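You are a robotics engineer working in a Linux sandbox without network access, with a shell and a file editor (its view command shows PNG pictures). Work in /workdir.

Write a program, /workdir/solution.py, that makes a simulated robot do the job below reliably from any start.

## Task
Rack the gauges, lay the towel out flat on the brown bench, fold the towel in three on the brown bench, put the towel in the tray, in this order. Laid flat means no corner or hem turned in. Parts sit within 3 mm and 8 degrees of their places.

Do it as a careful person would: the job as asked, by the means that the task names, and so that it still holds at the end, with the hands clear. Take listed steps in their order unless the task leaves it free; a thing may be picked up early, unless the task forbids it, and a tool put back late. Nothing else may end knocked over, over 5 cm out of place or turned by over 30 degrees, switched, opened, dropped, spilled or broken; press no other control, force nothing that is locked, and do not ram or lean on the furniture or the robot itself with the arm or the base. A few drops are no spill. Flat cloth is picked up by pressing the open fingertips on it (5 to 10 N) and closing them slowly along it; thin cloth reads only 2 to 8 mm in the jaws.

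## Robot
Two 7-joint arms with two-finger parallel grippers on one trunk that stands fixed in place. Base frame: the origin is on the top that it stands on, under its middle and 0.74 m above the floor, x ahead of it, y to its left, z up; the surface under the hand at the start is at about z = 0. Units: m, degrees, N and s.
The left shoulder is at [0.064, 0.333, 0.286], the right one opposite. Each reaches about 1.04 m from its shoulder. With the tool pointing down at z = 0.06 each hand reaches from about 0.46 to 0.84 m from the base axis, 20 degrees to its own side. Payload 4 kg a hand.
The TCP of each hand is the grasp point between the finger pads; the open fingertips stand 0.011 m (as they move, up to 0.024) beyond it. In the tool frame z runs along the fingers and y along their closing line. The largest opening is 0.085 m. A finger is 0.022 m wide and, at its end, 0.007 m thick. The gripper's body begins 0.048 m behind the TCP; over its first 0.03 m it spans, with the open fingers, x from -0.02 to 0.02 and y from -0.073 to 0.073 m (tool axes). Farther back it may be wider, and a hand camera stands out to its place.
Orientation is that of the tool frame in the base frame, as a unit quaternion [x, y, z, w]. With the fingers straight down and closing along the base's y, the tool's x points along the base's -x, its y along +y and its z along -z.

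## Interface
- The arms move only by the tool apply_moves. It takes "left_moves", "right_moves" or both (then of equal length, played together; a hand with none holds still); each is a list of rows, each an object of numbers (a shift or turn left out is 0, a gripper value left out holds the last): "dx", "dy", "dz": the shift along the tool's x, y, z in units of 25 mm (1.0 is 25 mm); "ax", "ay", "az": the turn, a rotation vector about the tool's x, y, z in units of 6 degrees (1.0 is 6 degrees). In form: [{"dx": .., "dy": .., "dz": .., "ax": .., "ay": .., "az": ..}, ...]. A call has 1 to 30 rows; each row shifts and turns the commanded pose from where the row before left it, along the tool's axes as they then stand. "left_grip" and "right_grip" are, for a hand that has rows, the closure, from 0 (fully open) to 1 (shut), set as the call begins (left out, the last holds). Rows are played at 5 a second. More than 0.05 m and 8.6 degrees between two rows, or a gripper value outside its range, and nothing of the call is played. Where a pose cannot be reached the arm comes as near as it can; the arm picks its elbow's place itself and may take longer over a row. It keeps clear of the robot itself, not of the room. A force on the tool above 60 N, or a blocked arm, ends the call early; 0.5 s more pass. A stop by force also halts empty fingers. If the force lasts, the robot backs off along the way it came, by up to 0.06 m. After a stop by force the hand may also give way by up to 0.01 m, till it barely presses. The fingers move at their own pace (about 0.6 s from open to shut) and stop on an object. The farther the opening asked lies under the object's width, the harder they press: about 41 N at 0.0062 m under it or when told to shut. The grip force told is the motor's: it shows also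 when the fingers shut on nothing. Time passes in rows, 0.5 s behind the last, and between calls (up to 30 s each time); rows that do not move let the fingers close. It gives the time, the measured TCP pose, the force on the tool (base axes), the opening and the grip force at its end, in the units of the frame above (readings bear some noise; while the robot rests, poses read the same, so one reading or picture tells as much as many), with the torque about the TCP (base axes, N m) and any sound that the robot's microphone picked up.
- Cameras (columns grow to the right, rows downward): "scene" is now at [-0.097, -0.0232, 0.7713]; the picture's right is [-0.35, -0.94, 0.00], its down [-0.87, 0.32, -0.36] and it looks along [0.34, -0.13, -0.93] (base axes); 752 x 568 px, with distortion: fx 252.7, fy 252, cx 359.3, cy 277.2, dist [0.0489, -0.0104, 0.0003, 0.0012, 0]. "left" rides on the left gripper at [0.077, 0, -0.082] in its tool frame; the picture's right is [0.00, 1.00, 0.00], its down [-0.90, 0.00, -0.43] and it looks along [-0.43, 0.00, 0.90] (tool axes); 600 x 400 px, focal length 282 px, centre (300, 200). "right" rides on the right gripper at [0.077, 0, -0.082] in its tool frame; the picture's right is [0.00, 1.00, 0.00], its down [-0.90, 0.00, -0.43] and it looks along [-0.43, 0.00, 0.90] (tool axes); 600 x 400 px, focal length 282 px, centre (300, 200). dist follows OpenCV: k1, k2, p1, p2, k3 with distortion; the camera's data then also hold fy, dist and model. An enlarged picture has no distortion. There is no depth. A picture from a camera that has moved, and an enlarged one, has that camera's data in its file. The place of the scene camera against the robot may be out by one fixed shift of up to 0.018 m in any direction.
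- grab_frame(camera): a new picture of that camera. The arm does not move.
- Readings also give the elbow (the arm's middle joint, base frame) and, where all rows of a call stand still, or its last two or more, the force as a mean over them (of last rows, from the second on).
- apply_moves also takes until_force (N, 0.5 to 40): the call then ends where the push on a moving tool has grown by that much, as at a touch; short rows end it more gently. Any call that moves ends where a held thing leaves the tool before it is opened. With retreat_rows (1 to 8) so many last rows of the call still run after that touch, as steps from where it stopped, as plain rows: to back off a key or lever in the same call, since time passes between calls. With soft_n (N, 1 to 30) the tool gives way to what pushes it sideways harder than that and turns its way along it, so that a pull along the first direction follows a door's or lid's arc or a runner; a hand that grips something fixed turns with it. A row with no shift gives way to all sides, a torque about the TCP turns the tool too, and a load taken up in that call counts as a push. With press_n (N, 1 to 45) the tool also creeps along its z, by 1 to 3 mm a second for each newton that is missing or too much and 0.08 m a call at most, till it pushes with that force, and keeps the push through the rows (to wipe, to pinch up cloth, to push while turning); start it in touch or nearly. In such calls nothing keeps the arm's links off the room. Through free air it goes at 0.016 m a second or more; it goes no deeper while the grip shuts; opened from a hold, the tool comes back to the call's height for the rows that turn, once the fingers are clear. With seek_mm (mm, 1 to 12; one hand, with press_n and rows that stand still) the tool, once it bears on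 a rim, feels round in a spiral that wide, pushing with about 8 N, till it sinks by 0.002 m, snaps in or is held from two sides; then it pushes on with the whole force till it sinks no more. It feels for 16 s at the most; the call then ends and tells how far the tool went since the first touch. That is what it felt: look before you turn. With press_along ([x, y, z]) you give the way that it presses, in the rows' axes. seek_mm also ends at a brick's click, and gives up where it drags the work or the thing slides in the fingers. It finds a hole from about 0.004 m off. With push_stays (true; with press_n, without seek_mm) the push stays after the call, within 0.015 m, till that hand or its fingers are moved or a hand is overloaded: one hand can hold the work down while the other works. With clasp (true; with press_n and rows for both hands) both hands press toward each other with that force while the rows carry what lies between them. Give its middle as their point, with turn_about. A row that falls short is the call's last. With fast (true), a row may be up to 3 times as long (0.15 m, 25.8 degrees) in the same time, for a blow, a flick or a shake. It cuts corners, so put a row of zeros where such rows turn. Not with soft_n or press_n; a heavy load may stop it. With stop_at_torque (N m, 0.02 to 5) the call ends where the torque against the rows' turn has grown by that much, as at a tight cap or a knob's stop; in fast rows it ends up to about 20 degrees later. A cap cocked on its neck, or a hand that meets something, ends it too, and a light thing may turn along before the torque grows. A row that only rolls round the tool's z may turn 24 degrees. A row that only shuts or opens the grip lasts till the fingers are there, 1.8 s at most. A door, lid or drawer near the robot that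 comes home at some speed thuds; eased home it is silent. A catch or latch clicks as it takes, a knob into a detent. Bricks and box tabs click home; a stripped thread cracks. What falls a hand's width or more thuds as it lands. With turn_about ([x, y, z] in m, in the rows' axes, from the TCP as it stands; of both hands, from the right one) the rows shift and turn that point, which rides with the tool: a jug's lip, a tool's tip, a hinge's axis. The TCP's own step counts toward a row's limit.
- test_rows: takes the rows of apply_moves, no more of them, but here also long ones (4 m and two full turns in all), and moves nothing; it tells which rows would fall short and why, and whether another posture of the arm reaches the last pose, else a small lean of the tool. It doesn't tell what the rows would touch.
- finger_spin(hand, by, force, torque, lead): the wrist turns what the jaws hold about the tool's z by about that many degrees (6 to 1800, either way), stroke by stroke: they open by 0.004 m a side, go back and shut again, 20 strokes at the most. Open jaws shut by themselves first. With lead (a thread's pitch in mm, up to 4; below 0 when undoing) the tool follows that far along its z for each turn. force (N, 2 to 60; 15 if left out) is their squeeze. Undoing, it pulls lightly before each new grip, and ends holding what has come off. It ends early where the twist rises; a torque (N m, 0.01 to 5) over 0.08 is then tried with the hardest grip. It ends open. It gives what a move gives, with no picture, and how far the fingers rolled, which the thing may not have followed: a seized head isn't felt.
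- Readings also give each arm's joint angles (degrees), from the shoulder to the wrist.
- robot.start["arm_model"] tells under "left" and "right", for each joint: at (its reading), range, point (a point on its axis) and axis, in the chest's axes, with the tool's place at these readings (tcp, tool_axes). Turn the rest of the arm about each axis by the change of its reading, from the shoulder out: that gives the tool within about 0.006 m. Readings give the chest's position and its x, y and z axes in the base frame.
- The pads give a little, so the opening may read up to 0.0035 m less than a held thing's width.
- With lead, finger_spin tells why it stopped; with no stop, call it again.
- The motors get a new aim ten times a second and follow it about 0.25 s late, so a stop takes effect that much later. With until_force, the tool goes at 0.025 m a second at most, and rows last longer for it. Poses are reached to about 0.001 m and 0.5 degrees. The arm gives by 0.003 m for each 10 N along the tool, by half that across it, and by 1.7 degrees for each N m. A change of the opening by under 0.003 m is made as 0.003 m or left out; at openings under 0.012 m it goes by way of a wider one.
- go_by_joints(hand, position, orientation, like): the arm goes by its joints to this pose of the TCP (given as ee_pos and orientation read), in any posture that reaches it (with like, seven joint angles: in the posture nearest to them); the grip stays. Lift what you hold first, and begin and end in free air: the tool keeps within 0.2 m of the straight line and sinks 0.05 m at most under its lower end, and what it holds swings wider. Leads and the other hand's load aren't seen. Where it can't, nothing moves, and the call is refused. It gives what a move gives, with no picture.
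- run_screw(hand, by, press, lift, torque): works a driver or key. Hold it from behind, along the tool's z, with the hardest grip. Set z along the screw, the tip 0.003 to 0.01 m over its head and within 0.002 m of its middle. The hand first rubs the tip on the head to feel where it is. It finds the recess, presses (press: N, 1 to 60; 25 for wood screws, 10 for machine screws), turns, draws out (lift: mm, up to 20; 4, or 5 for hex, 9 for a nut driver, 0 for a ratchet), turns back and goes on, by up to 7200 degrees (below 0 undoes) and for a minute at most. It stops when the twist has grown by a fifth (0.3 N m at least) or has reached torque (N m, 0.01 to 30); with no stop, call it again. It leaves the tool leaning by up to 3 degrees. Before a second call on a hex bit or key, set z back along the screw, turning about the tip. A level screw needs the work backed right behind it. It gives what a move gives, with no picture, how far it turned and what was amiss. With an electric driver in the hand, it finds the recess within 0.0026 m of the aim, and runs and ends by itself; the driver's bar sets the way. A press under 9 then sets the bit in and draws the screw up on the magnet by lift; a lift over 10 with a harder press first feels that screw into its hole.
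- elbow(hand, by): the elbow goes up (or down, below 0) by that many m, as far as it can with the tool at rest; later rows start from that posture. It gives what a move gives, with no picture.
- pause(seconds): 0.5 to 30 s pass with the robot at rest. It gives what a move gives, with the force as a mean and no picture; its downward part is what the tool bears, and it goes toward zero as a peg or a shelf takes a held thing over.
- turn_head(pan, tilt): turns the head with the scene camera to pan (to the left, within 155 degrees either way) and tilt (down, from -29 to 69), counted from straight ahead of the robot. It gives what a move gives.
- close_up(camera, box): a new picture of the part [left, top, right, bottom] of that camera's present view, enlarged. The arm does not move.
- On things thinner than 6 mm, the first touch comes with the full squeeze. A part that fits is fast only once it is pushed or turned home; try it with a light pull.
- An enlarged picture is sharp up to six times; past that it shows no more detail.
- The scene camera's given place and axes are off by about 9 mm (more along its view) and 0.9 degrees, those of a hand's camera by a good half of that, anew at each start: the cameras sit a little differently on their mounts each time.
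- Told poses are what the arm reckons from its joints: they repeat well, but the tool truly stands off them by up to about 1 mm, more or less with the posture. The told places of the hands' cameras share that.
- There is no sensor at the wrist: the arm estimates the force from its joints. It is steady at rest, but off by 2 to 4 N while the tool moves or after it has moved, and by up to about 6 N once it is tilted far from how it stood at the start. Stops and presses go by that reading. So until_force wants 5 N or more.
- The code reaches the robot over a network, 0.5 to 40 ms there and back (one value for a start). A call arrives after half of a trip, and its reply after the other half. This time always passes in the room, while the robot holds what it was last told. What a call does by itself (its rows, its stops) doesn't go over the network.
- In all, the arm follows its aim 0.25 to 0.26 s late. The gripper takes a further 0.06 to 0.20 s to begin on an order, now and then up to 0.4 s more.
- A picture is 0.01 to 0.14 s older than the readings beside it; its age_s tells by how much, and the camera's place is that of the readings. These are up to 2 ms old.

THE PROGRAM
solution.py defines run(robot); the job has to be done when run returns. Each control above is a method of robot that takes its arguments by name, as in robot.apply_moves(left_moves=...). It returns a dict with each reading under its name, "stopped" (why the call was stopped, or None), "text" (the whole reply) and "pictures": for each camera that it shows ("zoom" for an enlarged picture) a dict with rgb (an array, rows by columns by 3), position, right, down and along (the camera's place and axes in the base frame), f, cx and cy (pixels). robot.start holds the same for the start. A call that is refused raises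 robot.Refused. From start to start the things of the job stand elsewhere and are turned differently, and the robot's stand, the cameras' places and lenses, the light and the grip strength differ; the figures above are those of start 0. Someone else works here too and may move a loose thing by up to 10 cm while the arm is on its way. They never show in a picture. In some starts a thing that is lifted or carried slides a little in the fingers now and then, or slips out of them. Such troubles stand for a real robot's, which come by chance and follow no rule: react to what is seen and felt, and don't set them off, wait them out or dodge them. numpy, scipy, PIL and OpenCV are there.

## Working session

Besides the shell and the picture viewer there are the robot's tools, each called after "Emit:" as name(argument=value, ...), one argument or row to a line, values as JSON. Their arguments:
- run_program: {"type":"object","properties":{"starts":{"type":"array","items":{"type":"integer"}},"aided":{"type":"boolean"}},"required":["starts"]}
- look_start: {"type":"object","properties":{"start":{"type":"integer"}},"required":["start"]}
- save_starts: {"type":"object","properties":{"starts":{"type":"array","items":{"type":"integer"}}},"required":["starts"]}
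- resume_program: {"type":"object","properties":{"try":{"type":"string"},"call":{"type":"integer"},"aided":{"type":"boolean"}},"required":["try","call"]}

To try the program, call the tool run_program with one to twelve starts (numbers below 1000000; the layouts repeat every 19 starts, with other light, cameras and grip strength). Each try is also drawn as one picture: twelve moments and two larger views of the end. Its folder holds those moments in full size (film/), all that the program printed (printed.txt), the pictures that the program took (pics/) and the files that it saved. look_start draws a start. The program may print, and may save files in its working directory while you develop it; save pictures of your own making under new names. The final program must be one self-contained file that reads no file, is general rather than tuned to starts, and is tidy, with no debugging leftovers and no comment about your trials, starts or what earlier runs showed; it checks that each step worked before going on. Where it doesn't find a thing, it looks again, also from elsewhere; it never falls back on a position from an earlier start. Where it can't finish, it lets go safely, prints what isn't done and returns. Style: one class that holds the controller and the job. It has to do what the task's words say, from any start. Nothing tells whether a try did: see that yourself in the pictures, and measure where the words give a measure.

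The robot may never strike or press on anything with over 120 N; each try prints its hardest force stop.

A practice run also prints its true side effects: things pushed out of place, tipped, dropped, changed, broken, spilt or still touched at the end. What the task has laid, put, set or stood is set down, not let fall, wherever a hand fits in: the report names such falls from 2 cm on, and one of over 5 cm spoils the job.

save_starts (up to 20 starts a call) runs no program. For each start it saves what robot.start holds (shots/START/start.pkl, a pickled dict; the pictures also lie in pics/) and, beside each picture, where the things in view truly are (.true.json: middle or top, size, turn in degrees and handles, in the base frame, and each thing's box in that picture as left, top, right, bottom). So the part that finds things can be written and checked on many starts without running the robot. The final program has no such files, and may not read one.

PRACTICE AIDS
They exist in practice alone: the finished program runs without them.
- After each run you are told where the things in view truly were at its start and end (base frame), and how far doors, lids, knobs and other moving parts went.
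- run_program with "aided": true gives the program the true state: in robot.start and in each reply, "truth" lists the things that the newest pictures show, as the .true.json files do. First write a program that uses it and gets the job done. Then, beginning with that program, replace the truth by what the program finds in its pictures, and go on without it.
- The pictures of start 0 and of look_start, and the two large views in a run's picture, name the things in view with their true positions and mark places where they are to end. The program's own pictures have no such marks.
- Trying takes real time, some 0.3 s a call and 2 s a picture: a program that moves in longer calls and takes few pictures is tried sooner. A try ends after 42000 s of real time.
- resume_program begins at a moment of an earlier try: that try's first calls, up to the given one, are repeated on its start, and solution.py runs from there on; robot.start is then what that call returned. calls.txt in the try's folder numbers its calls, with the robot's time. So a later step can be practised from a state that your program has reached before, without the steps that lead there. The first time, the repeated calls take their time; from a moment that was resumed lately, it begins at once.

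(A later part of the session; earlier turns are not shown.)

Emit:
run_program(
  starts=[78,79,82,85,86,87,89,90,91,92,93,94],
  aided=true,
)

```text
start 78: the program ran to its end; ended at 741 s after 351 calls; force stops 0; side effects: none; picture: runs/012_start78/film.png
truly, at the start (base frame, m): red plug gauge middle [0.306, -0.296, 0.03], turned 114.0 degrees; green plug gauge middle [0.39, -0.269, 0.03], turned 24.0 degrees; blue plug gauge middle [0.31, -0.245, 0.03], turned 163.0 degrees; white plug gauge middle [0.259, -0.009, 0.03], turned 86.0 degrees; orange plug gauge middle [0.361, -0.389, 0.03], turned 6.0 degrees; black plug gauge middle [0.394, -0.109, 0.03], turned 164.0 degrees; towel middle [0.219, 0.104, 0.019], its own corners [[0.246, 0.004, 0.003], [0.176, 0.091, 0.003], [0.189, 0.087, 0.054], [0.367, 0.226, 0.003]], 32% lying open; brown bench top [0.145, 0.13, 0.0], turned 90.0 degrees
truly, at the end (base frame, m): red plug gauge middle [0.234, -0.353, 0.036], turned 105.0 degrees; green plug gauge middle [0.234, -0.31, 0.036], turned -17.0 degrees; blue plug gauge middle [0.235, -0.267, 0.036], turned 156.0 degrees; white plug gauge middle [0.235, -0.221, 0.036], turned 90.0 degrees; orange plug gauge middle [0.234, -0.174, 0.036], turned 29.0 degrees; black plug gauge middle [0.235, -0.124, 0.036], turned 142.0 degrees; towel middle [0.2, 0.558, 0.016], its own corners [[0.315, 0.646, 0.016], [0.061, 0.547, 0.014], [0.092, 0.466, 0.025], [0.354, 0.545, 0.027]], 33% lying open; brown bench top [0.145, 0.13, 0.0], turned 90.0 degrees; tray top [0.204, 0.568, 0.004], turned 109.0 degrees; blue tray middle [0.204, 0.568, 0.018], turned 109.0 degrees
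Done.

start 79: the program ran to its end; ended at 593 s after 288 calls; force stops 0; side effects: none; picture: runs/012_start79/film.png
truly, at the start (base frame, m): red plug gauge middle [0.315, -0.075, 0.03], turned -103.0 degrees; green plug gauge middle [0.367, 0.001, 0.03], turned 33.0 degrees; blue plug gauge middle [0.247, 0.044, 0.03], turned 140.0 degrees; white plug gauge middle [0.307, 0.065, 0.03], turned -152.0 degrees; orange plug gauge middle [0.388, -0.117, 0.03], turned 157.0 degrees; black plug gauge middle [0.4, -0.369, 0.03], turned -117.0 degrees; towel middle [0.286, 0.169, 0.02], its own corners [[0.308, 0.087, 0.009], [0.26, 0.127, 0.003], [0.209, 0.314, 0.003], [0.434, 0.261, 0.004]], 36% lying open; brown bench top [0.145, 0.18, 0.0], turned 90.0 degrees; blue tray middle [0.168, 0.566, 0.018], turned 80.0 degrees
truly, at the end (base frame, m): red plug gauge middle [0.242, -0.303, 0.043], turned -102.0 degrees; green plug gauge middle [0.236, -0.26, 0.036], turned -27.0 degrees; blue plug gauge middle [0.236, -0.216, 0.036], turned 169.0 degrees; white plug gauge middle [0.235, -0.171, 0.036], turned 173.0 degrees; orange plug gauge middle [0.234, -0.124, 0.036], turned 134.0 degrees; black plug gauge middle [0.235, -0.073, 0.036], turned -117.0 degrees; towel middle [0.163, 0.573, 0.014], its own corners [[0.303, 0.617, 0.016], [0.033, 0.639, 0.018], [0.031, 0.515, 0.015], [0.298, 0.491, 0.024]], 34% lying open; brown bench top [0.145, 0.18, 0.0], turned 90.0 degrees; tray top [0.169, 0.572, 0.004], turned 82.0 degrees; blue tray middle [0.169, 0.572, 0.018], turned 82.0 degrees
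Done.

start 82: the program ran to its end; ended at 418 s after 231 calls; force stops 0; side effects: wiping towel on the floor; picture: runs/012_start82/film.png
truly, at the start (base frame, m): red plug gauge middle [0.412, -0.355, 0.03], turned -138.0 degrees; green plug gauge middle [0.47, -0.438, 0.03], turned 152.0 degrees; blue plug gauge middle [0.374, -0.414, 0.03], turned -121.0 degrees; white plug gauge middle [0.314, -0.38, 0.03], turned 136.0 degrees; orange plug gauge middle [0.395, -0.69, 0.03], turned -115.0 degrees; black plug gauge middle [0.349, -0.508, 0.03], turned 91.0 degrees; towel middle [0.275, -0.1, 0.021], its own corners [[0.28, -0.195, 0.003], [0.222, -0.099, 0.003], [0.221, -0.089, 0.058], [0.447, -0.033, 0.003]], 29% lying open; brown bench top [0.145, -0.17, 0.0], turned 90.0 degrees; tray top [0.284, 0.092, 0.004], turned 87.0 degrees; blue tray middle [0.284, 0.092, 0.018], turned 87.0 degrees
truly, at the end (base frame, m): red plug gauge middle [0.234, -0.653, 0.036], turned 162.0 degrees; green plug gauge middle [0.235, -0.611, 0.036], turned 91.0 degrees; blue plug gauge middle [0.235, -0.567, 0.036], turned 179.0 degrees; white plug gauge middle [0.234, -0.521, 0.036], turned 144.0 degrees; orange plug gauge middle [0.235, -0.475, 0.036], turned -132.0 degrees; black plug gauge middle [0.236, -0.424, 0.036], turned 54.0 degrees; brown bench top [0.145, -0.17, 0.0], turned 90.0 degrees; tray top [0.284, 0.09, 0.004], turned 87.0 degrees; blue tray middle [0.284, 0.09, 0.018], turned 87.0 degrees
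Stopped: RuntimeError("the towel isn't in sight")
Not done: lay the towel flat, fold it and put it in the tray; check the rack

start 85: the program ran to its end; ended at 1138 s after 359 calls; force stops 0; side effects: none; picture: runs/012_start85/film.png
truly, at the start (base frame, m): red plug gauge middle [0.228, -0.331, 0.03], turned 75.0 degrees; green plug gauge middle [0.36, -0.725, 0.03], turned -27.0 degrees; blue plug gauge middle [0.367, -0.241, 0.03], turned -100.0 degrees; white plug gauge middle [0.404, -0.614, 0.03], turned -99.0 degrees; orange plug gauge middle [0.353, -0.319, 0.03], turned 153.0 degrees; black plug gauge middle [0.362, -0.528, 0.03], turned -139.0 degrees; towel middle [0.314, -0.196, 0.019], its own corners [[0.337, -0.302, 0.006], [0.267, -0.216, 0.003], [0.281, -0.205, 0.04], [0.464, -0.085, 0.003]], 31% lying open; brown bench top [0.145, -0.17, 0.0], turned 90.0 degrees; tray top [0.279, 0.11, 0.004], turned 89.0 degrees; blue tray middle [0.279, 0.11, 0.018], turned 89.0 degrees
truly, at the end (base frame, m): red plug gauge middle [0.235, -0.653, 0.036], turned 25.0 degrees; green plug gauge middle [0.235, -0.609, 0.036], turned -28.0 degrees; blue plug gauge middle [0.294, -0.448, 0.011], turned -170.0 degrees; white plug gauge middle [0.235, -0.52, 0.036], turned -151.0 degrees; orange plug gauge middle [0.235, -0.473, 0.036], turned 160.0 degrees; black plug gauge middle [0.235, -0.422, 0.036], turned 176.0 degrees; towel middle [0.317, -0.209, 0.017], its own corners [[0.384, -0.367, 0.003], [0.269, -0.219, 0.003], [0.282, -0.205, 0.042], [0.467, -0.085, 0.003]], 38% lying open; brown bench top [0.145, -0.17, 0.0], turned 90.0 degrees; tray top [0.279, 0.11, 0.004], turned 89.0 degrees; blue tray middle [0.279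, 0.11, 0.018], turned 89.0 degrees
Stopped: RuntimeError('not racked: blue')
Not done: rack the gauges; lay the towel flat, fold it and put it in the tray; check the rack

start 86: the program ran to its end; ended at 621 s after 268 calls; force stops 0; side effects: none; picture: runs/012_start86/film.png
truly, at the start (base frame, m): red plug gauge middle [0.184, -0.146, 0.03], turned -12.0 degrees; green plug gauge middle [0.285, -0.311, 0.03], turned 142.0 degrees; blue plug gauge middle [0.327, -0.215, 0.03], turned 98.0 degrees; white plug gauge middle [0.192, -0.402, 0.03], turned -92.0 degrees; orange plug gauge middle [0.182, -0.291, 0.03], turned 2.0 degrees; black plug gauge middle [0.266, -0.191, 0.03], turned 58.0 degrees; towel middle [0.307, 0.045, 0.02], its own corners [[0.261, -0.048, 0.003], [0.269, 0.055, 0.003], [0.264, 0.055, 0.056], [0.499, 0.032, 0.005]], 31% lying open; brown bench top [0.265, 0.131, 0.0], turned 45.0 degrees; tray top [0.56, 0.242, 0.004], turned 48.0 degrees; blue tray middle [0.56, 0.242, 0.018], turned 48.0 degrees
truly, at the end (base frame, m): red plug gauge middle [-0.013, -0.274, 0.036], turned 131.0 degrees; green plug gauge middle [0.017, -0.243, 0.036], turned 143.0 degrees; blue plug gauge middle [0.048, -0.212, 0.036], turned 41.0 degrees; white plug gauge middle [0.081, -0.18, 0.036], turned -152.0 degrees; orange plug gauge middle [0.113, -0.147, 0.036], turned -22.0 degrees; black plug gauge middle [0.15, -0.112, 0.036], turned 65.0 degrees; towel middle [0.549, 0.236, 0.014], its own corners [[0.418, 0.288, 0.028], [0.62, 0.101, 0.021], [0.682, 0.198, 0.014], [0.471, 0.364, 0.013]], 36% lying open; brown bench top [0.265, 0.131, 0.0], turned 45.0 degrees; tray top [0.56, 0.242, 0.004], turned 48.0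 degrees; blue tray middle [0.56, 0.242, 0.018], turned 48.0 degrees
Done.

start 87: the program ran to its end; ended at 605 s after 312 calls; force stops 0; side effects: none; picture: runs/012_start87/film.png
truly, at the start (base frame, m): red plug gauge middle [0.35, -0.354, 0.03], turned 178.0 degrees; green plug gauge middle [0.325, -0.487, 0.03], turned -65.0 degrees; blue plug gauge middle [0.423, 0.07, 0.03], turned 118.0 degrees; white plug gauge middle [0.406, -0.121, 0.03], turned -45.0 degrees; orange plug gauge middle [0.338, -0.07, 0.03], turned 29.0 degrees; black plug gauge middle [0.34, -0.233, 0.03], turned -149.0 degrees; towel middle [0.289, 0.17, 0.021], its own corners [[0.349, 0.084, 0.003], [0.253, 0.148, 0.003], [0.259, 0.143, 0.067], [0.407, 0.325, 0.003]], 31% lying open; brown bench top [0.145, 0.13, 0.0], turned 90.0 degrees
truly, at the end (base frame, m): red plug gauge middle [0.236, -0.353, 0.036], turned 179.0 degrees; green plug gauge middle [0.234, -0.31, 0.036], turned -42.0 degrees; blue plug gauge middle [0.235, -0.266, 0.036], turned 58.0 degrees; white plug gauge middle [0.234, -0.221, 0.036], turned -77.0 degrees; orange plug gauge middle [0.235, -0.174, 0.036], turned -1.0 degrees; black plug gauge middle [0.234, -0.123, 0.036], turned -140.0 degrees; towel middle [0.188, 0.54, 0.014], its own corners [[0.323, 0.595, 0.014], [0.049, 0.601, 0.018], [0.047, 0.491, 0.023], [0.313, 0.481, 0.038]], 35% lying open; brown bench top [0.145, 0.13, 0.0], turned 90.0 degrees; tray top [0.189, 0.548, 0.004], turned 88.0 degrees; blue tray middle [0.189, 0.548, 0.018], turned 88.0 degrees
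Done.

start 89: the program ran to its end; ended at 550 s after 292 calls; force stops 0; side effects: none; picture: runs/012_start89/film.png
truly, at the start (base frame, m): red plug gauge middle [0.297, -0.39, 0.03], turned -58.0 degrees; green plug gauge middle [0.38, -0.317, 0.03], turned -123.0 degrees; blue plug gauge middle [0.373, -0.255, 0.03], turned 157.0 degrees; white plug gauge middle [0.43, 0.028, 0.03], turned 31.0 degrees; orange plug gauge middle [0.408, -0.116, 0.03], turned 66.0 degrees; black plug gauge middle [0.335, -0.18, 0.03], turned -91.0 degrees; towel middle [0.286, 0.184, 0.023], its own corners [[0.283, 0.088, 0.003], [0.222, 0.184, 0.004], [0.219, 0.19, 0.04], [0.456, 0.273, 0.003]], 28% lying open; brown bench top [0.145, 0.13, 0.0], turned 90.0 degrees
truly, at the end (base frame, m): red plug gauge middle [0.236, -0.353, 0.036], turned -80.0 degrees; green plug gauge middle [0.235, -0.31, 0.036], turned -86.0 degrees; blue plug gauge middle [0.235, -0.265, 0.036], turned 163.0 degrees; white plug gauge middle [0.236, -0.221, 0.036], turned 16.0 degrees; orange plug gauge middle [0.235, -0.174, 0.036], turned 59.0 degrees; black plug gauge middle [0.235, -0.123, 0.036], turned -84.0 degrees; towel middle [0.185, 0.567, 0.016], its own corners [[0.321, 0.636, 0.017], [0.046, 0.61, 0.015], [0.054, 0.482, 0.024], [0.319, 0.522, 0.048]], 33% lying open; brown bench top [0.145, 0.13, 0.0], turned 90.0 degrees; tray top [0.183, 0.58, 0.004], turned 96.0 degrees; blue tray middle [0.183, 0.58, 0.018], turned 96.0 degrees
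Done.

start 90: the program ran to its end; ended at 867 s after 420 calls; force stops 0; side effects: none; picture: runs/012_start90/film.png
truly, at the start (base frame, m): red plug gauge middle [0.362, -0.254, 0.03], turned 53.0 degrees; green plug gauge middle [0.428, -0.171, 0.03], turned -101.0 degrees; blue plug gauge middle [0.472, -0.119, 0.03], turned -62.0 degrees; white plug gauge middle [0.484, 0.045, 0.03], turned 163.0 degrees; orange plug gauge middle [0.389, -0.108, 0.03], turned -79.0 degrees; black plug gauge middle [0.429, -0.355, 0.03], turned -29.0 degrees; towel middle [0.223, 0.183, 0.02], its own corners [[0.279, 0.108, 0.003], [0.191, 0.164, 0.003], [0.142, 0.165, 0.027], [0.321, 0.347, 0.005]], 30% lying open; brown bench top [0.145, 0.13, 0.0], turned 90.0 degrees; blue tray middle [0.218, 0.555, 0.018], turned 94.0 degrees
truly, at the end (base frame, m): red plug gauge middle [0.235, -0.352, 0.036], turned 51.0 degrees; green plug gauge middle [0.234, -0.31, 0.036], turned -146.0 degrees; blue plug gauge middle [0.235, -0.266, 0.036], turned -107.0 degrees; white plug gauge middle [0.235, -0.221, 0.036], turned 106.0 degrees; orange plug gauge middle [0.235, -0.174, 0.036], turned -86.0 degrees; black plug gauge middle [0.234, -0.123, 0.036], turned -8.0 degrees; towel middle [0.223, 0.554, 0.014], its own corners [[0.078, 0.587, 0.013], [0.349, 0.621, 0.015], [0.369, 0.521, 0.042], [0.104, 0.476, 0.04]], 35% lying open; brown bench top [0.145, 0.13, 0.0], turned 90.0 degrees; tray top [0.219, 0.559, 0.004], turned 95.0 degrees; blue tray middle [0.219, 0.559, 0.018], turned 95.0 degrees
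Done.

start 91: the program ran to its end; ended at 876 s after 394 calls; force stops 0; side effects: none; picture: runs/012_start91/film.png
truly, at the start (base frame, m): red plug gauge middle [0.308, -0.12, 0.03], turned 48.0 degrees; green plug gauge middle [0.289, -0.277, 0.03], turned -129.0 degrees; blue plug gauge middle [0.392, -0.001, 0.03], turned -22.0 degrees; white plug gauge middle [0.418, -0.242, 0.03], turned 157.0 degrees; orange plug gauge middle [0.423, -0.058, 0.03], turned 137.0 degrees; black plug gauge middle [0.36, -0.128, 0.03], turned -157.0 degrees; towel middle [0.328, 0.138, 0.02], its own corners [[0.361, 0.034, 0.003], [0.279, 0.124, 0.003], [0.294, 0.122, 0.041], [0.483, 0.257, 0.003]], 32% lying open; brown bench top [0.145, 0.18, 0.0], turned 90.0 degrees; blue tray middle [0.191, 0.586, 0.018], turned 100.0 degrees
truly, at the end (base frame, m): red plug gauge middle [0.235, -0.303, 0.036], turned 48.0 degrees; green plug gauge middle [0.235, -0.26, 0.036], turned -137.0 degrees; blue plug gauge middle [0.235, -0.216, 0.036], turned -14.0 degrees; white plug gauge middle [0.235, -0.171, 0.036], turned 111.0 degrees; orange plug gauge middle [0.234, -0.124, 0.036], turned -89.0 degrees; black plug gauge middle [0.235, -0.074, 0.036], turned 173.0 degrees; towel middle [0.201, 0.597, 0.016], its own corners [[0.32, 0.652, 0.01], [0.07, 0.623, 0.014], [0.092, 0.506, 0.029], [0.335, 0.565, 0.041]], 33% lying open; brown bench top [0.145, 0.18, 0.0], turned 90.0 degrees; blue tray middle [0.191, 0.586, 0.018], turned 100.0 degrees
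Done.

start 92: the program ran to its end; ended at 585 s after 287 calls; force stops 0; side effects: none; picture: runs/012_start92/film.png
truly, at the start (base frame, m): red plug gauge middle [0.147, 0.111, 0.03], turned 6.0 degrees; green plug gauge middle [0.157, 0.07, 0.03], turned 26.0 degrees; blue plug gauge middle [0.111, 0.167, 0.03], turned -157.0 degrees; white plug gauge middle [0.135, -0.07, 0.03], turned 100.0 degrees; orange plug gauge middle [0.043, 0.185, 0.03], turned -7.0 degrees; black plug gauge middle [0.188, -0.158, 0.03], turned 57.0 degrees; towel middle [0.24, -0.32, 0.02], its own corners [[0.182, -0.248, 0.003], [0.269, -0.302, 0.003], [0.283, -0.29, 0.064], [0.163, -0.456, 0.005]], 29% lying open; brown bench top [0.305, -0.28, 0.0], turned -90.0 degrees; blue tray middle [0.162, -0.574, 0.018], turned -109.0 degrees
truly, at the end (base frame, m): red plug gauge middle [0.215, 0.203, 0.036], turned -3.0 degrees; green plug gauge middle [0.214, 0.161, 0.036], turned 6.0 degrees; blue plug gauge middle [0.214, 0.116, 0.036], turned 165.0 degrees; white plug gauge middle [0.214, 0.071, 0.036], turned 123.0 degrees; orange plug gauge middle [0.215, 0.024, 0.036], turned -29.0 degrees; black plug gauge middle [0.214, -0.027, 0.036], turned 56.0 degrees; towel middle [0.167, -0.572, 0.015], its own corners [[0.313, -0.575, 0.036], [0.056, -0.488, 0.04], [0.02, -0.584, 0.015], [0.283, -0.661, 0.017]], 33% lying open; brown bench top [0.305, -0.28, 0.0], turned -90.0 degrees; tray top [0.163, -0.578, 0.004], turned -109.0 degrees; blue tray middle [0.163, -0.578, 0.018], turned -109.0 degrees
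Done.

start 93: the program ran to its end; ended at 932 s after 383 calls; force stops 0; side effects: none; picture: runs/012_start93/film.png
truly, at the start (base frame, m): red plug gauge middle [0.36, -0.235, 0.03], turned -120.0 degrees; green plug gauge middle [0.285, -0.272, 0.03], turned 146.0 degrees; blue plug gauge middle [0.436, -0.223, 0.03], turned 68.0 degrees; white plug gauge middle [0.367, -0.11, 0.03], turned -94.0 degrees; orange plug gauge middle [0.413, -0.288, 0.03], turned 91.0 degrees; black plug gauge middle [0.297, -0.378, 0.03], turned 65.0 degrees; towel middle [0.245, 0.239, 0.018], its own corners [[0.275, 0.134, 0.003], [0.2, 0.225, 0.003], [0.195, 0.241, 0.021], [0.403, 0.344, 0.003]], 33% lying open; brown bench top [0.145, 0.18, 0.0], turned 90.0 degrees; tray top [0.256, 0.587, 0.004], turned 93.0 degrees
truly, at the end (base frame, m): red plug gauge middle [0.236, -0.303, 0.036], turned -127.0 degrees; green plug gauge middle [0.235, -0.26, 0.036], turned 174.0 degrees; blue plug gauge middle [0.235, -0.216, 0.036], turned 60.0 degrees; white plug gauge middle [0.235, -0.171, 0.036], turned -124.0 degrees; orange plug gauge middle [0.235, -0.124, 0.036], turned 136.0 degrees; black plug gauge middle [0.235, -0.072, 0.036], turned 43.0 degrees; towel middle [0.269, 0.598, 0.015], its own corners [[0.41, 0.652, 0.02], [0.135, 0.654, 0.022], [0.151, 0.524, 0.034], [0.405, 0.542, 0.017]], 33% lying open; brown bench top [0.145, 0.18, 0.0], turned 90.0 degrees; tray top [0.256, 0.587, 0.004], turned 93.0 degrees; blue tray middle [0.256, 0.587, 0.018], turned 93.0 degrees
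Done.

start 94: the program ran to its end; ended at 566 s after 290 calls; force stops 0; side effects: none; picture: runs/012_start94/film.png
truly, at the start (base frame, m): red plug gauge middle [0.423, -0.31, 0.03], turned 166.0 degrees; green plug gauge middle [0.401, -0.131, 0.03], turned -20.0 degrees; blue plug gauge middle [0.35, -0.234, 0.03], turned -47.0 degrees; white plug gauge middle [0.422, -0.074, 0.03], turned 120.0 degrees; orange plug gauge middle [0.408, -0.214, 0.03], turned 26.0 degrees; black plug gauge middle [0.333, -0.076, 0.03], turned 82.0 degrees; towel middle [0.269, 0.126, 0.021], its own corners [[0.257, 0.029, 0.003], [0.202, 0.128, 0.004], [0.205, 0.133, 0.056], [0.436, 0.204, 0.003]], 29% lying open; brown bench top [0.145, 0.13, 0.0], turned 90.0 degrees
truly, at the end (base frame, m): red plug gauge middle [0.235, -0.353, 0.036], turned 158.0 degrees; green plug gauge middle [0.235, -0.31, 0.036], turned -20.0 degrees; blue plug gauge middle [0.235, -0.267, 0.036], turned -47.0 degrees; white plug gauge middle [0.235, -0.222, 0.036], turned 120.0 degrees; orange plug gauge middle [0.235, -0.175, 0.036], turned 26.0 degrees; black plug gauge middle [0.234, -0.124, 0.036], turned 59.0 degrees; towel middle [0.216, 0.57, 0.013], its own corners [[0.344, 0.633, 0.013], [0.071, 0.606, 0.012], [0.086, 0.495, 0.02], [0.356, 0.508, 0.027]], 35% lying open; brown bench top [0.145, 0.13, 0.0], turned 90.0 degrees; tray top [0.221, 0.569, 0.004], turned 93.0 degrees; blue tray middle [0.221, 0.569, 0.018], turned 93.0 degrees
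Done.
```

```bash
cd /workdir && ./tw.sh 012/78 012/79 012/82 012/86 012/87 012/89 012/90 012/91 012/92 012/93 012/94 | cut -c1-170
```

```text
== 012/78 0.0 Gok@218 
  c131 v40 a0.32 T0.32 4.7:0.0e l315 P4 
  c148 v42 a0.50 T0.5 2.3:0.44e r270l90 P9/4 
  c167 v45 a0.97 T0.99 flat?434/276/10/7/31 FLAT fold P4/4 car4/4 
  c188 v48 a0.66 T0.7 fold2?296/276/6/3/1000 fold !ref 0.011 0.051 travel reach !ref 0.024 0.093 travel reach 
  c197 v49 a0.67 T0.7 fold !ref 0.011 0.093 travel reach !ref 0.011 0.042 travel reach 
  c208 v50 a0.66 T0.7 fold !ref 0.011 0.057 travel reach !ref 0.011 0.044 travel reach 
  c219 v51 a0.66 T0.7 fold1?298/276/5/3/1000 
  c221 v52 a0.68 T0.7 0.6:0.28e l90r68 P4/6 
  c245 v56 a0.97 T0.99 flat?431/278/12/9/21 FLAT fold P4/4 car4/4 
  c266 v59 a0.66 T0.69 fold2?294/278/14/6/1000 fold P4/4 car4/4 
  c287 v62 a0.36 T0.37 fold1?157/282/9/4/1005 slid3 stow P8/7 car8/8 !ref 0.093 0.011 travel rest 
  c325 v69 a0.31 T0.33 STOWED?-19/289/148/315 Gok@714 slid3 done@741 w3159
== 012/79 0.04 !stopped in row !stopped in row Gok@242 
  c140 v43 a0.40 T0.4 3.2:0.28p l90r0 P4/4 sp261 
  c166 v47 a0.98 T1.0 flat?435/277/8/6/-7 0.3:0.44e l68r270 P4/6 
  c188 v51 a0.97 T1.0 flat?438/275/1/8/8 FLAT fold P5/4 car5/4 
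  c210 v54 a0.64 T0.66 fold2?289/275/23/6/1000 fold P7/4 car7/4 
  c232 v57 a0.33 T0.35 fold1?148/281/7/4/1000 slid3 stow P11/6 car10/7 
  c269 v64 a0.33 T0.34 STOWED?-21/285/157/336 Gok@553 slid3 done@593 w2595
== 012/82 0.0 Gok@195 slid3 
  c149 v46 a0.31 T0.29 4.2:0.44p r90l270 P3/3 sp439 
  c177 v50 a0.66 T0.66 3.3:0.44e l270r270 P4/4 !None right hand ERROR raise RuntimeError(reason) RuntimeError: the towel isn't in sight slid3 done@418 w1827
== 012/86 0.0 !joints stopped left !stopped in row !stopped in row !ref 0.081 0.078 travel put_gauge !ref 0.032 0.078 travel put_gauge !ref 0.047 0.078 travel put_gauge !
  c170 v49 a0.31 T0.31 4.6:0.28p l270r248 P9/4 sp392 
  c193 v52 a0.98 T0.98 flat?438/278/10/7/19 FLAT fold P6/6 car6/6 
  c214 v55 a0.67 T0.69 fold2?295/280/18/8/1007 fold P4/4 car4/4 
  c233 v58 a0.36 T0.37 fold1?159/285/7/4/1000 stow P9/9 car9/9 
  c260 v63 a0.34 T0.36 STOWED?-20/293/154/342 Gok@615 done@621 w2985
== 012/87 0.04 Gok@180 
  c123 v39 a0.31 T0.31 4.0:0.28p r0l90 P7/4 !stopped in row sp358 raised raised 
  c150 v43 a0.84 T0.85 2.4:0.44e l90r270 P4/4 !None left hand 
  c172 v47 a0.84 T0.85 0.5:0.44e r270l90 P6/4 
  c192 v50 a0.97 T0.99 flat?434/276/10/8/27 0.2:0.44e l90r270 P4/4 
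  c214 v54 a0.98 T0.99 flat?439/276/4/6/16 FLAT fold P4/6 car4/6 
  c234 v57 a0.66 T0.68 fold2?292/279/9/5/1000 fold P6/6 car6/6 
  c255 v60 a0.35 T0.36 fold1?156/284/3/6/999 slid3 stow P13/9 car13/9 
  c293 v67 a0.33 T0.35 STOWED?-26/289/154/335 Gok@575 slid3 done@605 w2966
== 012/89 0.04 !stopped in row Gok@193 
  c127 v40 a0.30 T0.28 4.5:0.44p l90r270 sight?3/-22/4 P4/0 
  c146 v43 a0.31 T0.3 4.7:0.28p l90r68 P4/8 sp269 
  c171 v46 a0.88 T0.88 0.5:0.44e r270l90 P4/4 
  c191 v49 a0.96 T0.98 flat?433/275/10/11/39 FLAT fold P4/5 car4/5 
  c213 v52 a0.65 T0.68 fold2?290/278/18/5/1000 fold P4/7 car4/7 
  c235 v55 a0.35 T0.36 fold1?152/287/4/6/1000 slid3 stow P8/10 car8/10 
  c273 v62 a0.33 T0.33 STOWED?-24/296/146/333 Gok@520 slid3 done@550 w2630
== 012/90 0.0 !joints stopped left Gok@278 
  c155 v48 a0.30 T0.3 4.2:0.44p l68r90 P4/6 sp427 
  c178 v51 a0.53 T0.53 3.5:0.28p r180l270 P6/4 sp532 
  c201 v54 a0.53 T0.53 3.5:0.44p r270l90 P0/6 
  c220 v57 a0.53 T0.53 3.5:0.28p r292l90 P0/4 
  c239 v60 a0.54 T0.55 3.9:0.44e l292r248 P8/0 
  c258 v63 a0.55 T0.55 5.1:0.44p r270l270 P4/3 sp440 
  c281 v66 a0.90 T0.91 1.1:0.44e r270l90 P4/4 
  c301 v69 a0.83 T0.84 0.7:0.28e r0l90 P5/4 
  c323 v72 a0.99 T1.0 flat?438/278/5/6/32 FLAT fold P4/4 car4/4 
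  c343 v75 a0.67 T0.7 fold2?298/278/9/5/1000 fold P4/4 car3/4 
  c363 v78 a0.36 T0.36 fold1?156/284/9/5/1000 slid3 stow P9/10 car8/10 
  c401 v85 a0.33 T0.35 STOWED?-25/289/154/337 Gok@838 slid3 done@867 w4300
== 012/91 0.04 !joints stopped right !ref 0.027 0.093 travel put_gauge !ref 0.027 0.093 travel put_gauge !ref 0.027 0.093 travel put_gauge !ref 0.027 0.093 travel put_gau
  c190 v57 a0.31 T0.32 4.9:0.0e l315 P6 
  c206 v59 a0.48 T0.48 3.5:0.52p r90l90 P8/4 sp532 
  c230 v63 a0.58 T0.59 4.0:0.52p r90l270 P5/4 sp532 
  c255 v67 a0.57 T0.58 4.9:0.0e l315 P6 
  c271 v69 a0.51 T0.52 3.6:0.52p r90l90 P4/4 sp532 
  c297 v73 a0.58 T0.6 1.8:0.28e l270r90 P4/6 
  c322 v77 a0.95 T0.98 flat?432/273/21/7/22 FLAT fold P4/6 car4/6 
  c346 v81 a0.66 T0.69 fold2?296/276/5/4/1000 fold P6/4 car6/4 
  c366 v84 a0.36 T0.37 fold1?158/284/5/5/999 stow P10 car8 
  c386 v88 a0.32 T0.33 STOWED?-21/278/161/323 Gok@870 done@876 w4190
== 012/92 0.0 !stopped in row !stopped in row Gok@226 
  c144 v43 a0.29 T0.29 4.3:0.28p r112l292 P8/7 sp260 
  c168 v46 a0.76 T0.77 0.8:0.28e r180l270 P4/5 
  c192 v50 a0.98 T0.99 flat?436/278/11/4/38 FLAT fold P4/6 car4/6 
  c212 v53 a0.66 T0.68 fold2?295/279/5/4/1000 fold P4/4 car4/4 
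  c232 v56 a0.36 T0.38 fold1?158/287/10/5/1000 slid3 stow P12/10 car10/9 
  c268 v63 a0.32 T0.33 STOWED?-26/294/144/325 Gok@553 slid3 done@584 w2883
== 012/93 0.04 Gok@229 
  c133 v41 a0.32 T0.33 5.5:0.0e l45 P4 
  c149 v43 a0.47 T0.46 4.8:0.0e l315 P4 
  c164 v45 a0.58 T0.58 4.5:0.52p r90l90 P5/5 sp532 
  c190 v49 a0.59 T0.61 1.5:0.28e l270r292 P4/3 
  c215 v53 a0.96 T0.98 flat?431/277/41/12/6 0.4:0.44e l90r180 P4/4 
  c239 v57 a0.98 T1.0 flat?438/278/10/7/17 0.1:0.44e r90l90 P4/4 
  c263 v61 a0.89 T0.89 3.7:0.52p r270l90 P4/5 sp532 
  c290 v65 a0.52 T0.54 2.3:0.28e l270r90 P4/4 
  c315 v69 a0.96 T0.98 flat?432/274/18/9/14 FLAT fold P5/5 car5/4 
  c339 v73 a0.63 T0.66 fold2?285/274/30/7/1000 fold P5/4 car5/4 
  c359 v76 a0.33 T0.35 fold1?146/285/7/5/1000 stow P11 car11 
  c379 v80 a0.32 T0.33 STOWED?-13/288/151/320 Gok@925 done@932 w4317
== 012/94 0.0 Gok@184 
  c125 v39 a0.29 T0.29 4.5:0.28p l90r248 P8/9 sp279 
  c150 v42 a0.75 T0.75 2.3:0.44e r270l90 P5/5 
  c170 v45 a0.96 T0.97 flat?431/277/15/21/7 0.6:0.44e l90r270 P4/5 
  c192 v49 a0.97 T0.98 flat?435/277/9/9/12 FLAT fold P4/5 car4/5 
  c213 v52 a0.66 T0.68 fold2?293/279/18/5/999 fold P7/4 car6/4 
  c233 v55 a0.35 T0.37 fold1?155/284/10/7/999 slid3 stow P9/8 car8/9 
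  c271 v62 a0.34 T0.35 STOWED?-22/290/160/346 Gok@537 slid3 done@566 w2848
```

```bash
cd /workdir && ls && wc -l src/* && cat build.sh && cat solution.py && cat dev.py
```

```text
__pycache__
build.sh
dev.py
ed.py
job.py
lg.sh
lib.py
mont.py
pics
runs
shots
solution.py
src
src_010
src_011
src_012
start0
t_bias.py
t_bias2.py
t_chk.py
t_chk2.py
t_chk3.py
t_col.py
t_corner.py
t_dry.py
t_find.py
t_fing.py
t_floor.py
t_floor2.py
t_floor3.py
t_floor4.py
t_gap.py
t_gp.py
t_held.py
t_home.py
t_home2.py
t_hs.py
t_lay.py
t_lie.py
t_mock.py
t_pad.py
t_pick.py
t_pick2.py
t_pin.py
t_plan.py
t_plan2.py
t_rack.py
t_room.py
t_route.py
t_seq.py
t_stow.py
t_stow2.py
t_top.py
t_view.py
tw.sh
v
    87 src/00_head.py
   144 src/10_geometry.py
   145 src/20_motion.py
   184 src/30_camera.py
   291 src/40_find.py
   291 src/50_gauges.py
   139 src/60_towel_sight.py
   211 src/70_towel_plan.py
   439 src/80_towel.py
     3 src/99_tail.py
  1934 total
#!/bin/bash
cd /workdir; cat src/*.py > job.py; python3 -c "import job"
import sys; sys.path.insert(0,'/workdir')
from dev import *
def run(robot):
    j=Dev(robot); n=int(os.getcwd().split('start')[-1])
    j.draw=0.04*(n%2); j.rounds=9; j.log('variant',j.draw)
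    j.run(); j.log('done')
import sys,os,time,pickle,copy
sys.path.insert(0,'/workdir')
from job import *
import job
np.set_printoptions(precision=4,suppress=True,linewidth=200)
class Dev(Job):
    verbose=False
    def __init__(s,robot):
        s.T0=time.time(); s.k=0; s.ncall=0
        super().__init__(robot)
    def log(s,*a):
        print('[%.0fs w%.0f c%d v%d]'%(s.state['time_s'],time.time()-s.T0,s.ncall,s.k),*a,flush=True,file=open('log.txt','a') if s.save else sys.stdout)
    def note(s,*a):
        s.log(*a)
        t=s.thing('towel') if a[0] in('towel',) else None
        if t: s.log('   TRUE',t.get('lies_open'),t.get('top_z'),t.get('own_corners'))
    def call(s,control,**k):
        try: r=super().call(control,**k)
        except s.robot.Refused as e:
            g=(np.array(k['position']),Rotation.from_quat(k['orientation']).as_matrix()) if 'position' in k else None
            s.log('!! refused',control,str(e)[:40],g and (k['hand'],g[0],round(s.clearance(k['hand'],*g),3),round(s.clearance(k['hand'],*s.aim[k['hand']]),3),sys._getframe(3).f_code.co_name,sys._getframe(4).f_code.co_name)); raise
        s.ncall+=1
        if s.room is not None:
            for h in HANDS:
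                o=s.outside(s.room,np.array(s.state[h+'_elbow']))+0.055
                if o>0.0 and control=='apply_moves': s.log('!! elbow near wall',h,round(o,3),s.state[h+'_elbow'])
        if control=='go_by_joints' and r['stopped']: s.log('!! joints',r['stopped'])
        for h in HANDS:
            if h+'_moves' in k:
                e=np.linalg.norm(s.placed(h,s.posture(h,*s.pose(h)))[2]-s.state[h+'_elbow'])
                if e>0.1: s.log('elbow off',h,round(e,3),s.state[h+'_joint angles'])
        if control=='apply_moves':
            txt=[l for l in r['text'].split('\n') if 'reach' in l or 'sound' in l or 'heard' in l]
            if txt or (r['stopped'] and 'as was asked' not in r['stopped']): s.log('!!',r['stopped'],txt)
        return r
    def develop(s,camera,raw):
        v=super().develop(camera,raw)
        s.k+=1
        if s.save:
            st={k:x for k,x in s.state.items() if k!='pictures'}
            r=dict(raw); r['rgb']=cv2.imencode('.png',raw['rgb'])[1]
            pickle.dump(dict(camera=camera,raw=r,state=st,who=sys._getframe(2).f_code.co_name+'/'+sys._getframe(3).f_code.co_name,
                mem=s.memory()),open('v%03d.pkl'%s.k,'wb'))
        return v
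    save=True
    def memory(s): return {k:x for k,x in s.__dict__.items() if k not in('robot','state','random','T0','k')}
    def thing(s,name):
        for t in s.state.get('truth') or []:
            if t['name'].startswith(name): return t
class Fake:
    Refused=KeyError
    def __init__(s,start): s.start=start
def offline(f,cls=None):
    d=pickle.load(open(f,'rb')); d['raw']['rgb']=cv2.imdecode(d['raw']['rgb'],1)
    st=pickle.load(open('/workdir/shots/0/start.pkl','rb'))
    j=(cls or Dev)(Fake(st)); j.save=False; j.__dict__.update(d['mem']); j.state=d['state']; j.save=False
    j.__dict__.pop('racked',0); j.layings=dict(j.layings); j.free_air=[p[:2] for p in j.__dict__.get('visited',j.free_air)]; j.focal={h:281.5 for h in HANDS}; j.__dict__.setdefault('misses',[]); j.room=j.room or j.bench; j.last_holds=j.__dict__.get('last_holds')
    if ('/011_' in f or '/010_' in f) and j.bench and int(f.split('start')[1].split('/')[0])%19 not in (10,16): j.free_air.append(np.array([0.75,0.])); j.set_bench(j.bench)
    if '/007_' in f: j.mount={h:m+[0,-0.0005,0,-0.0128,0,0] for h,m in j.mount.items()}
    return j,d
def loadview(j,f):
    d=pickle.load(open(f,'rb')); d['raw']['rgb']=cv2.imdecode(d['raw']['rgb'],1)
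    j.state=d['state']; return j.develop(d['camera'],d['raw'])
```

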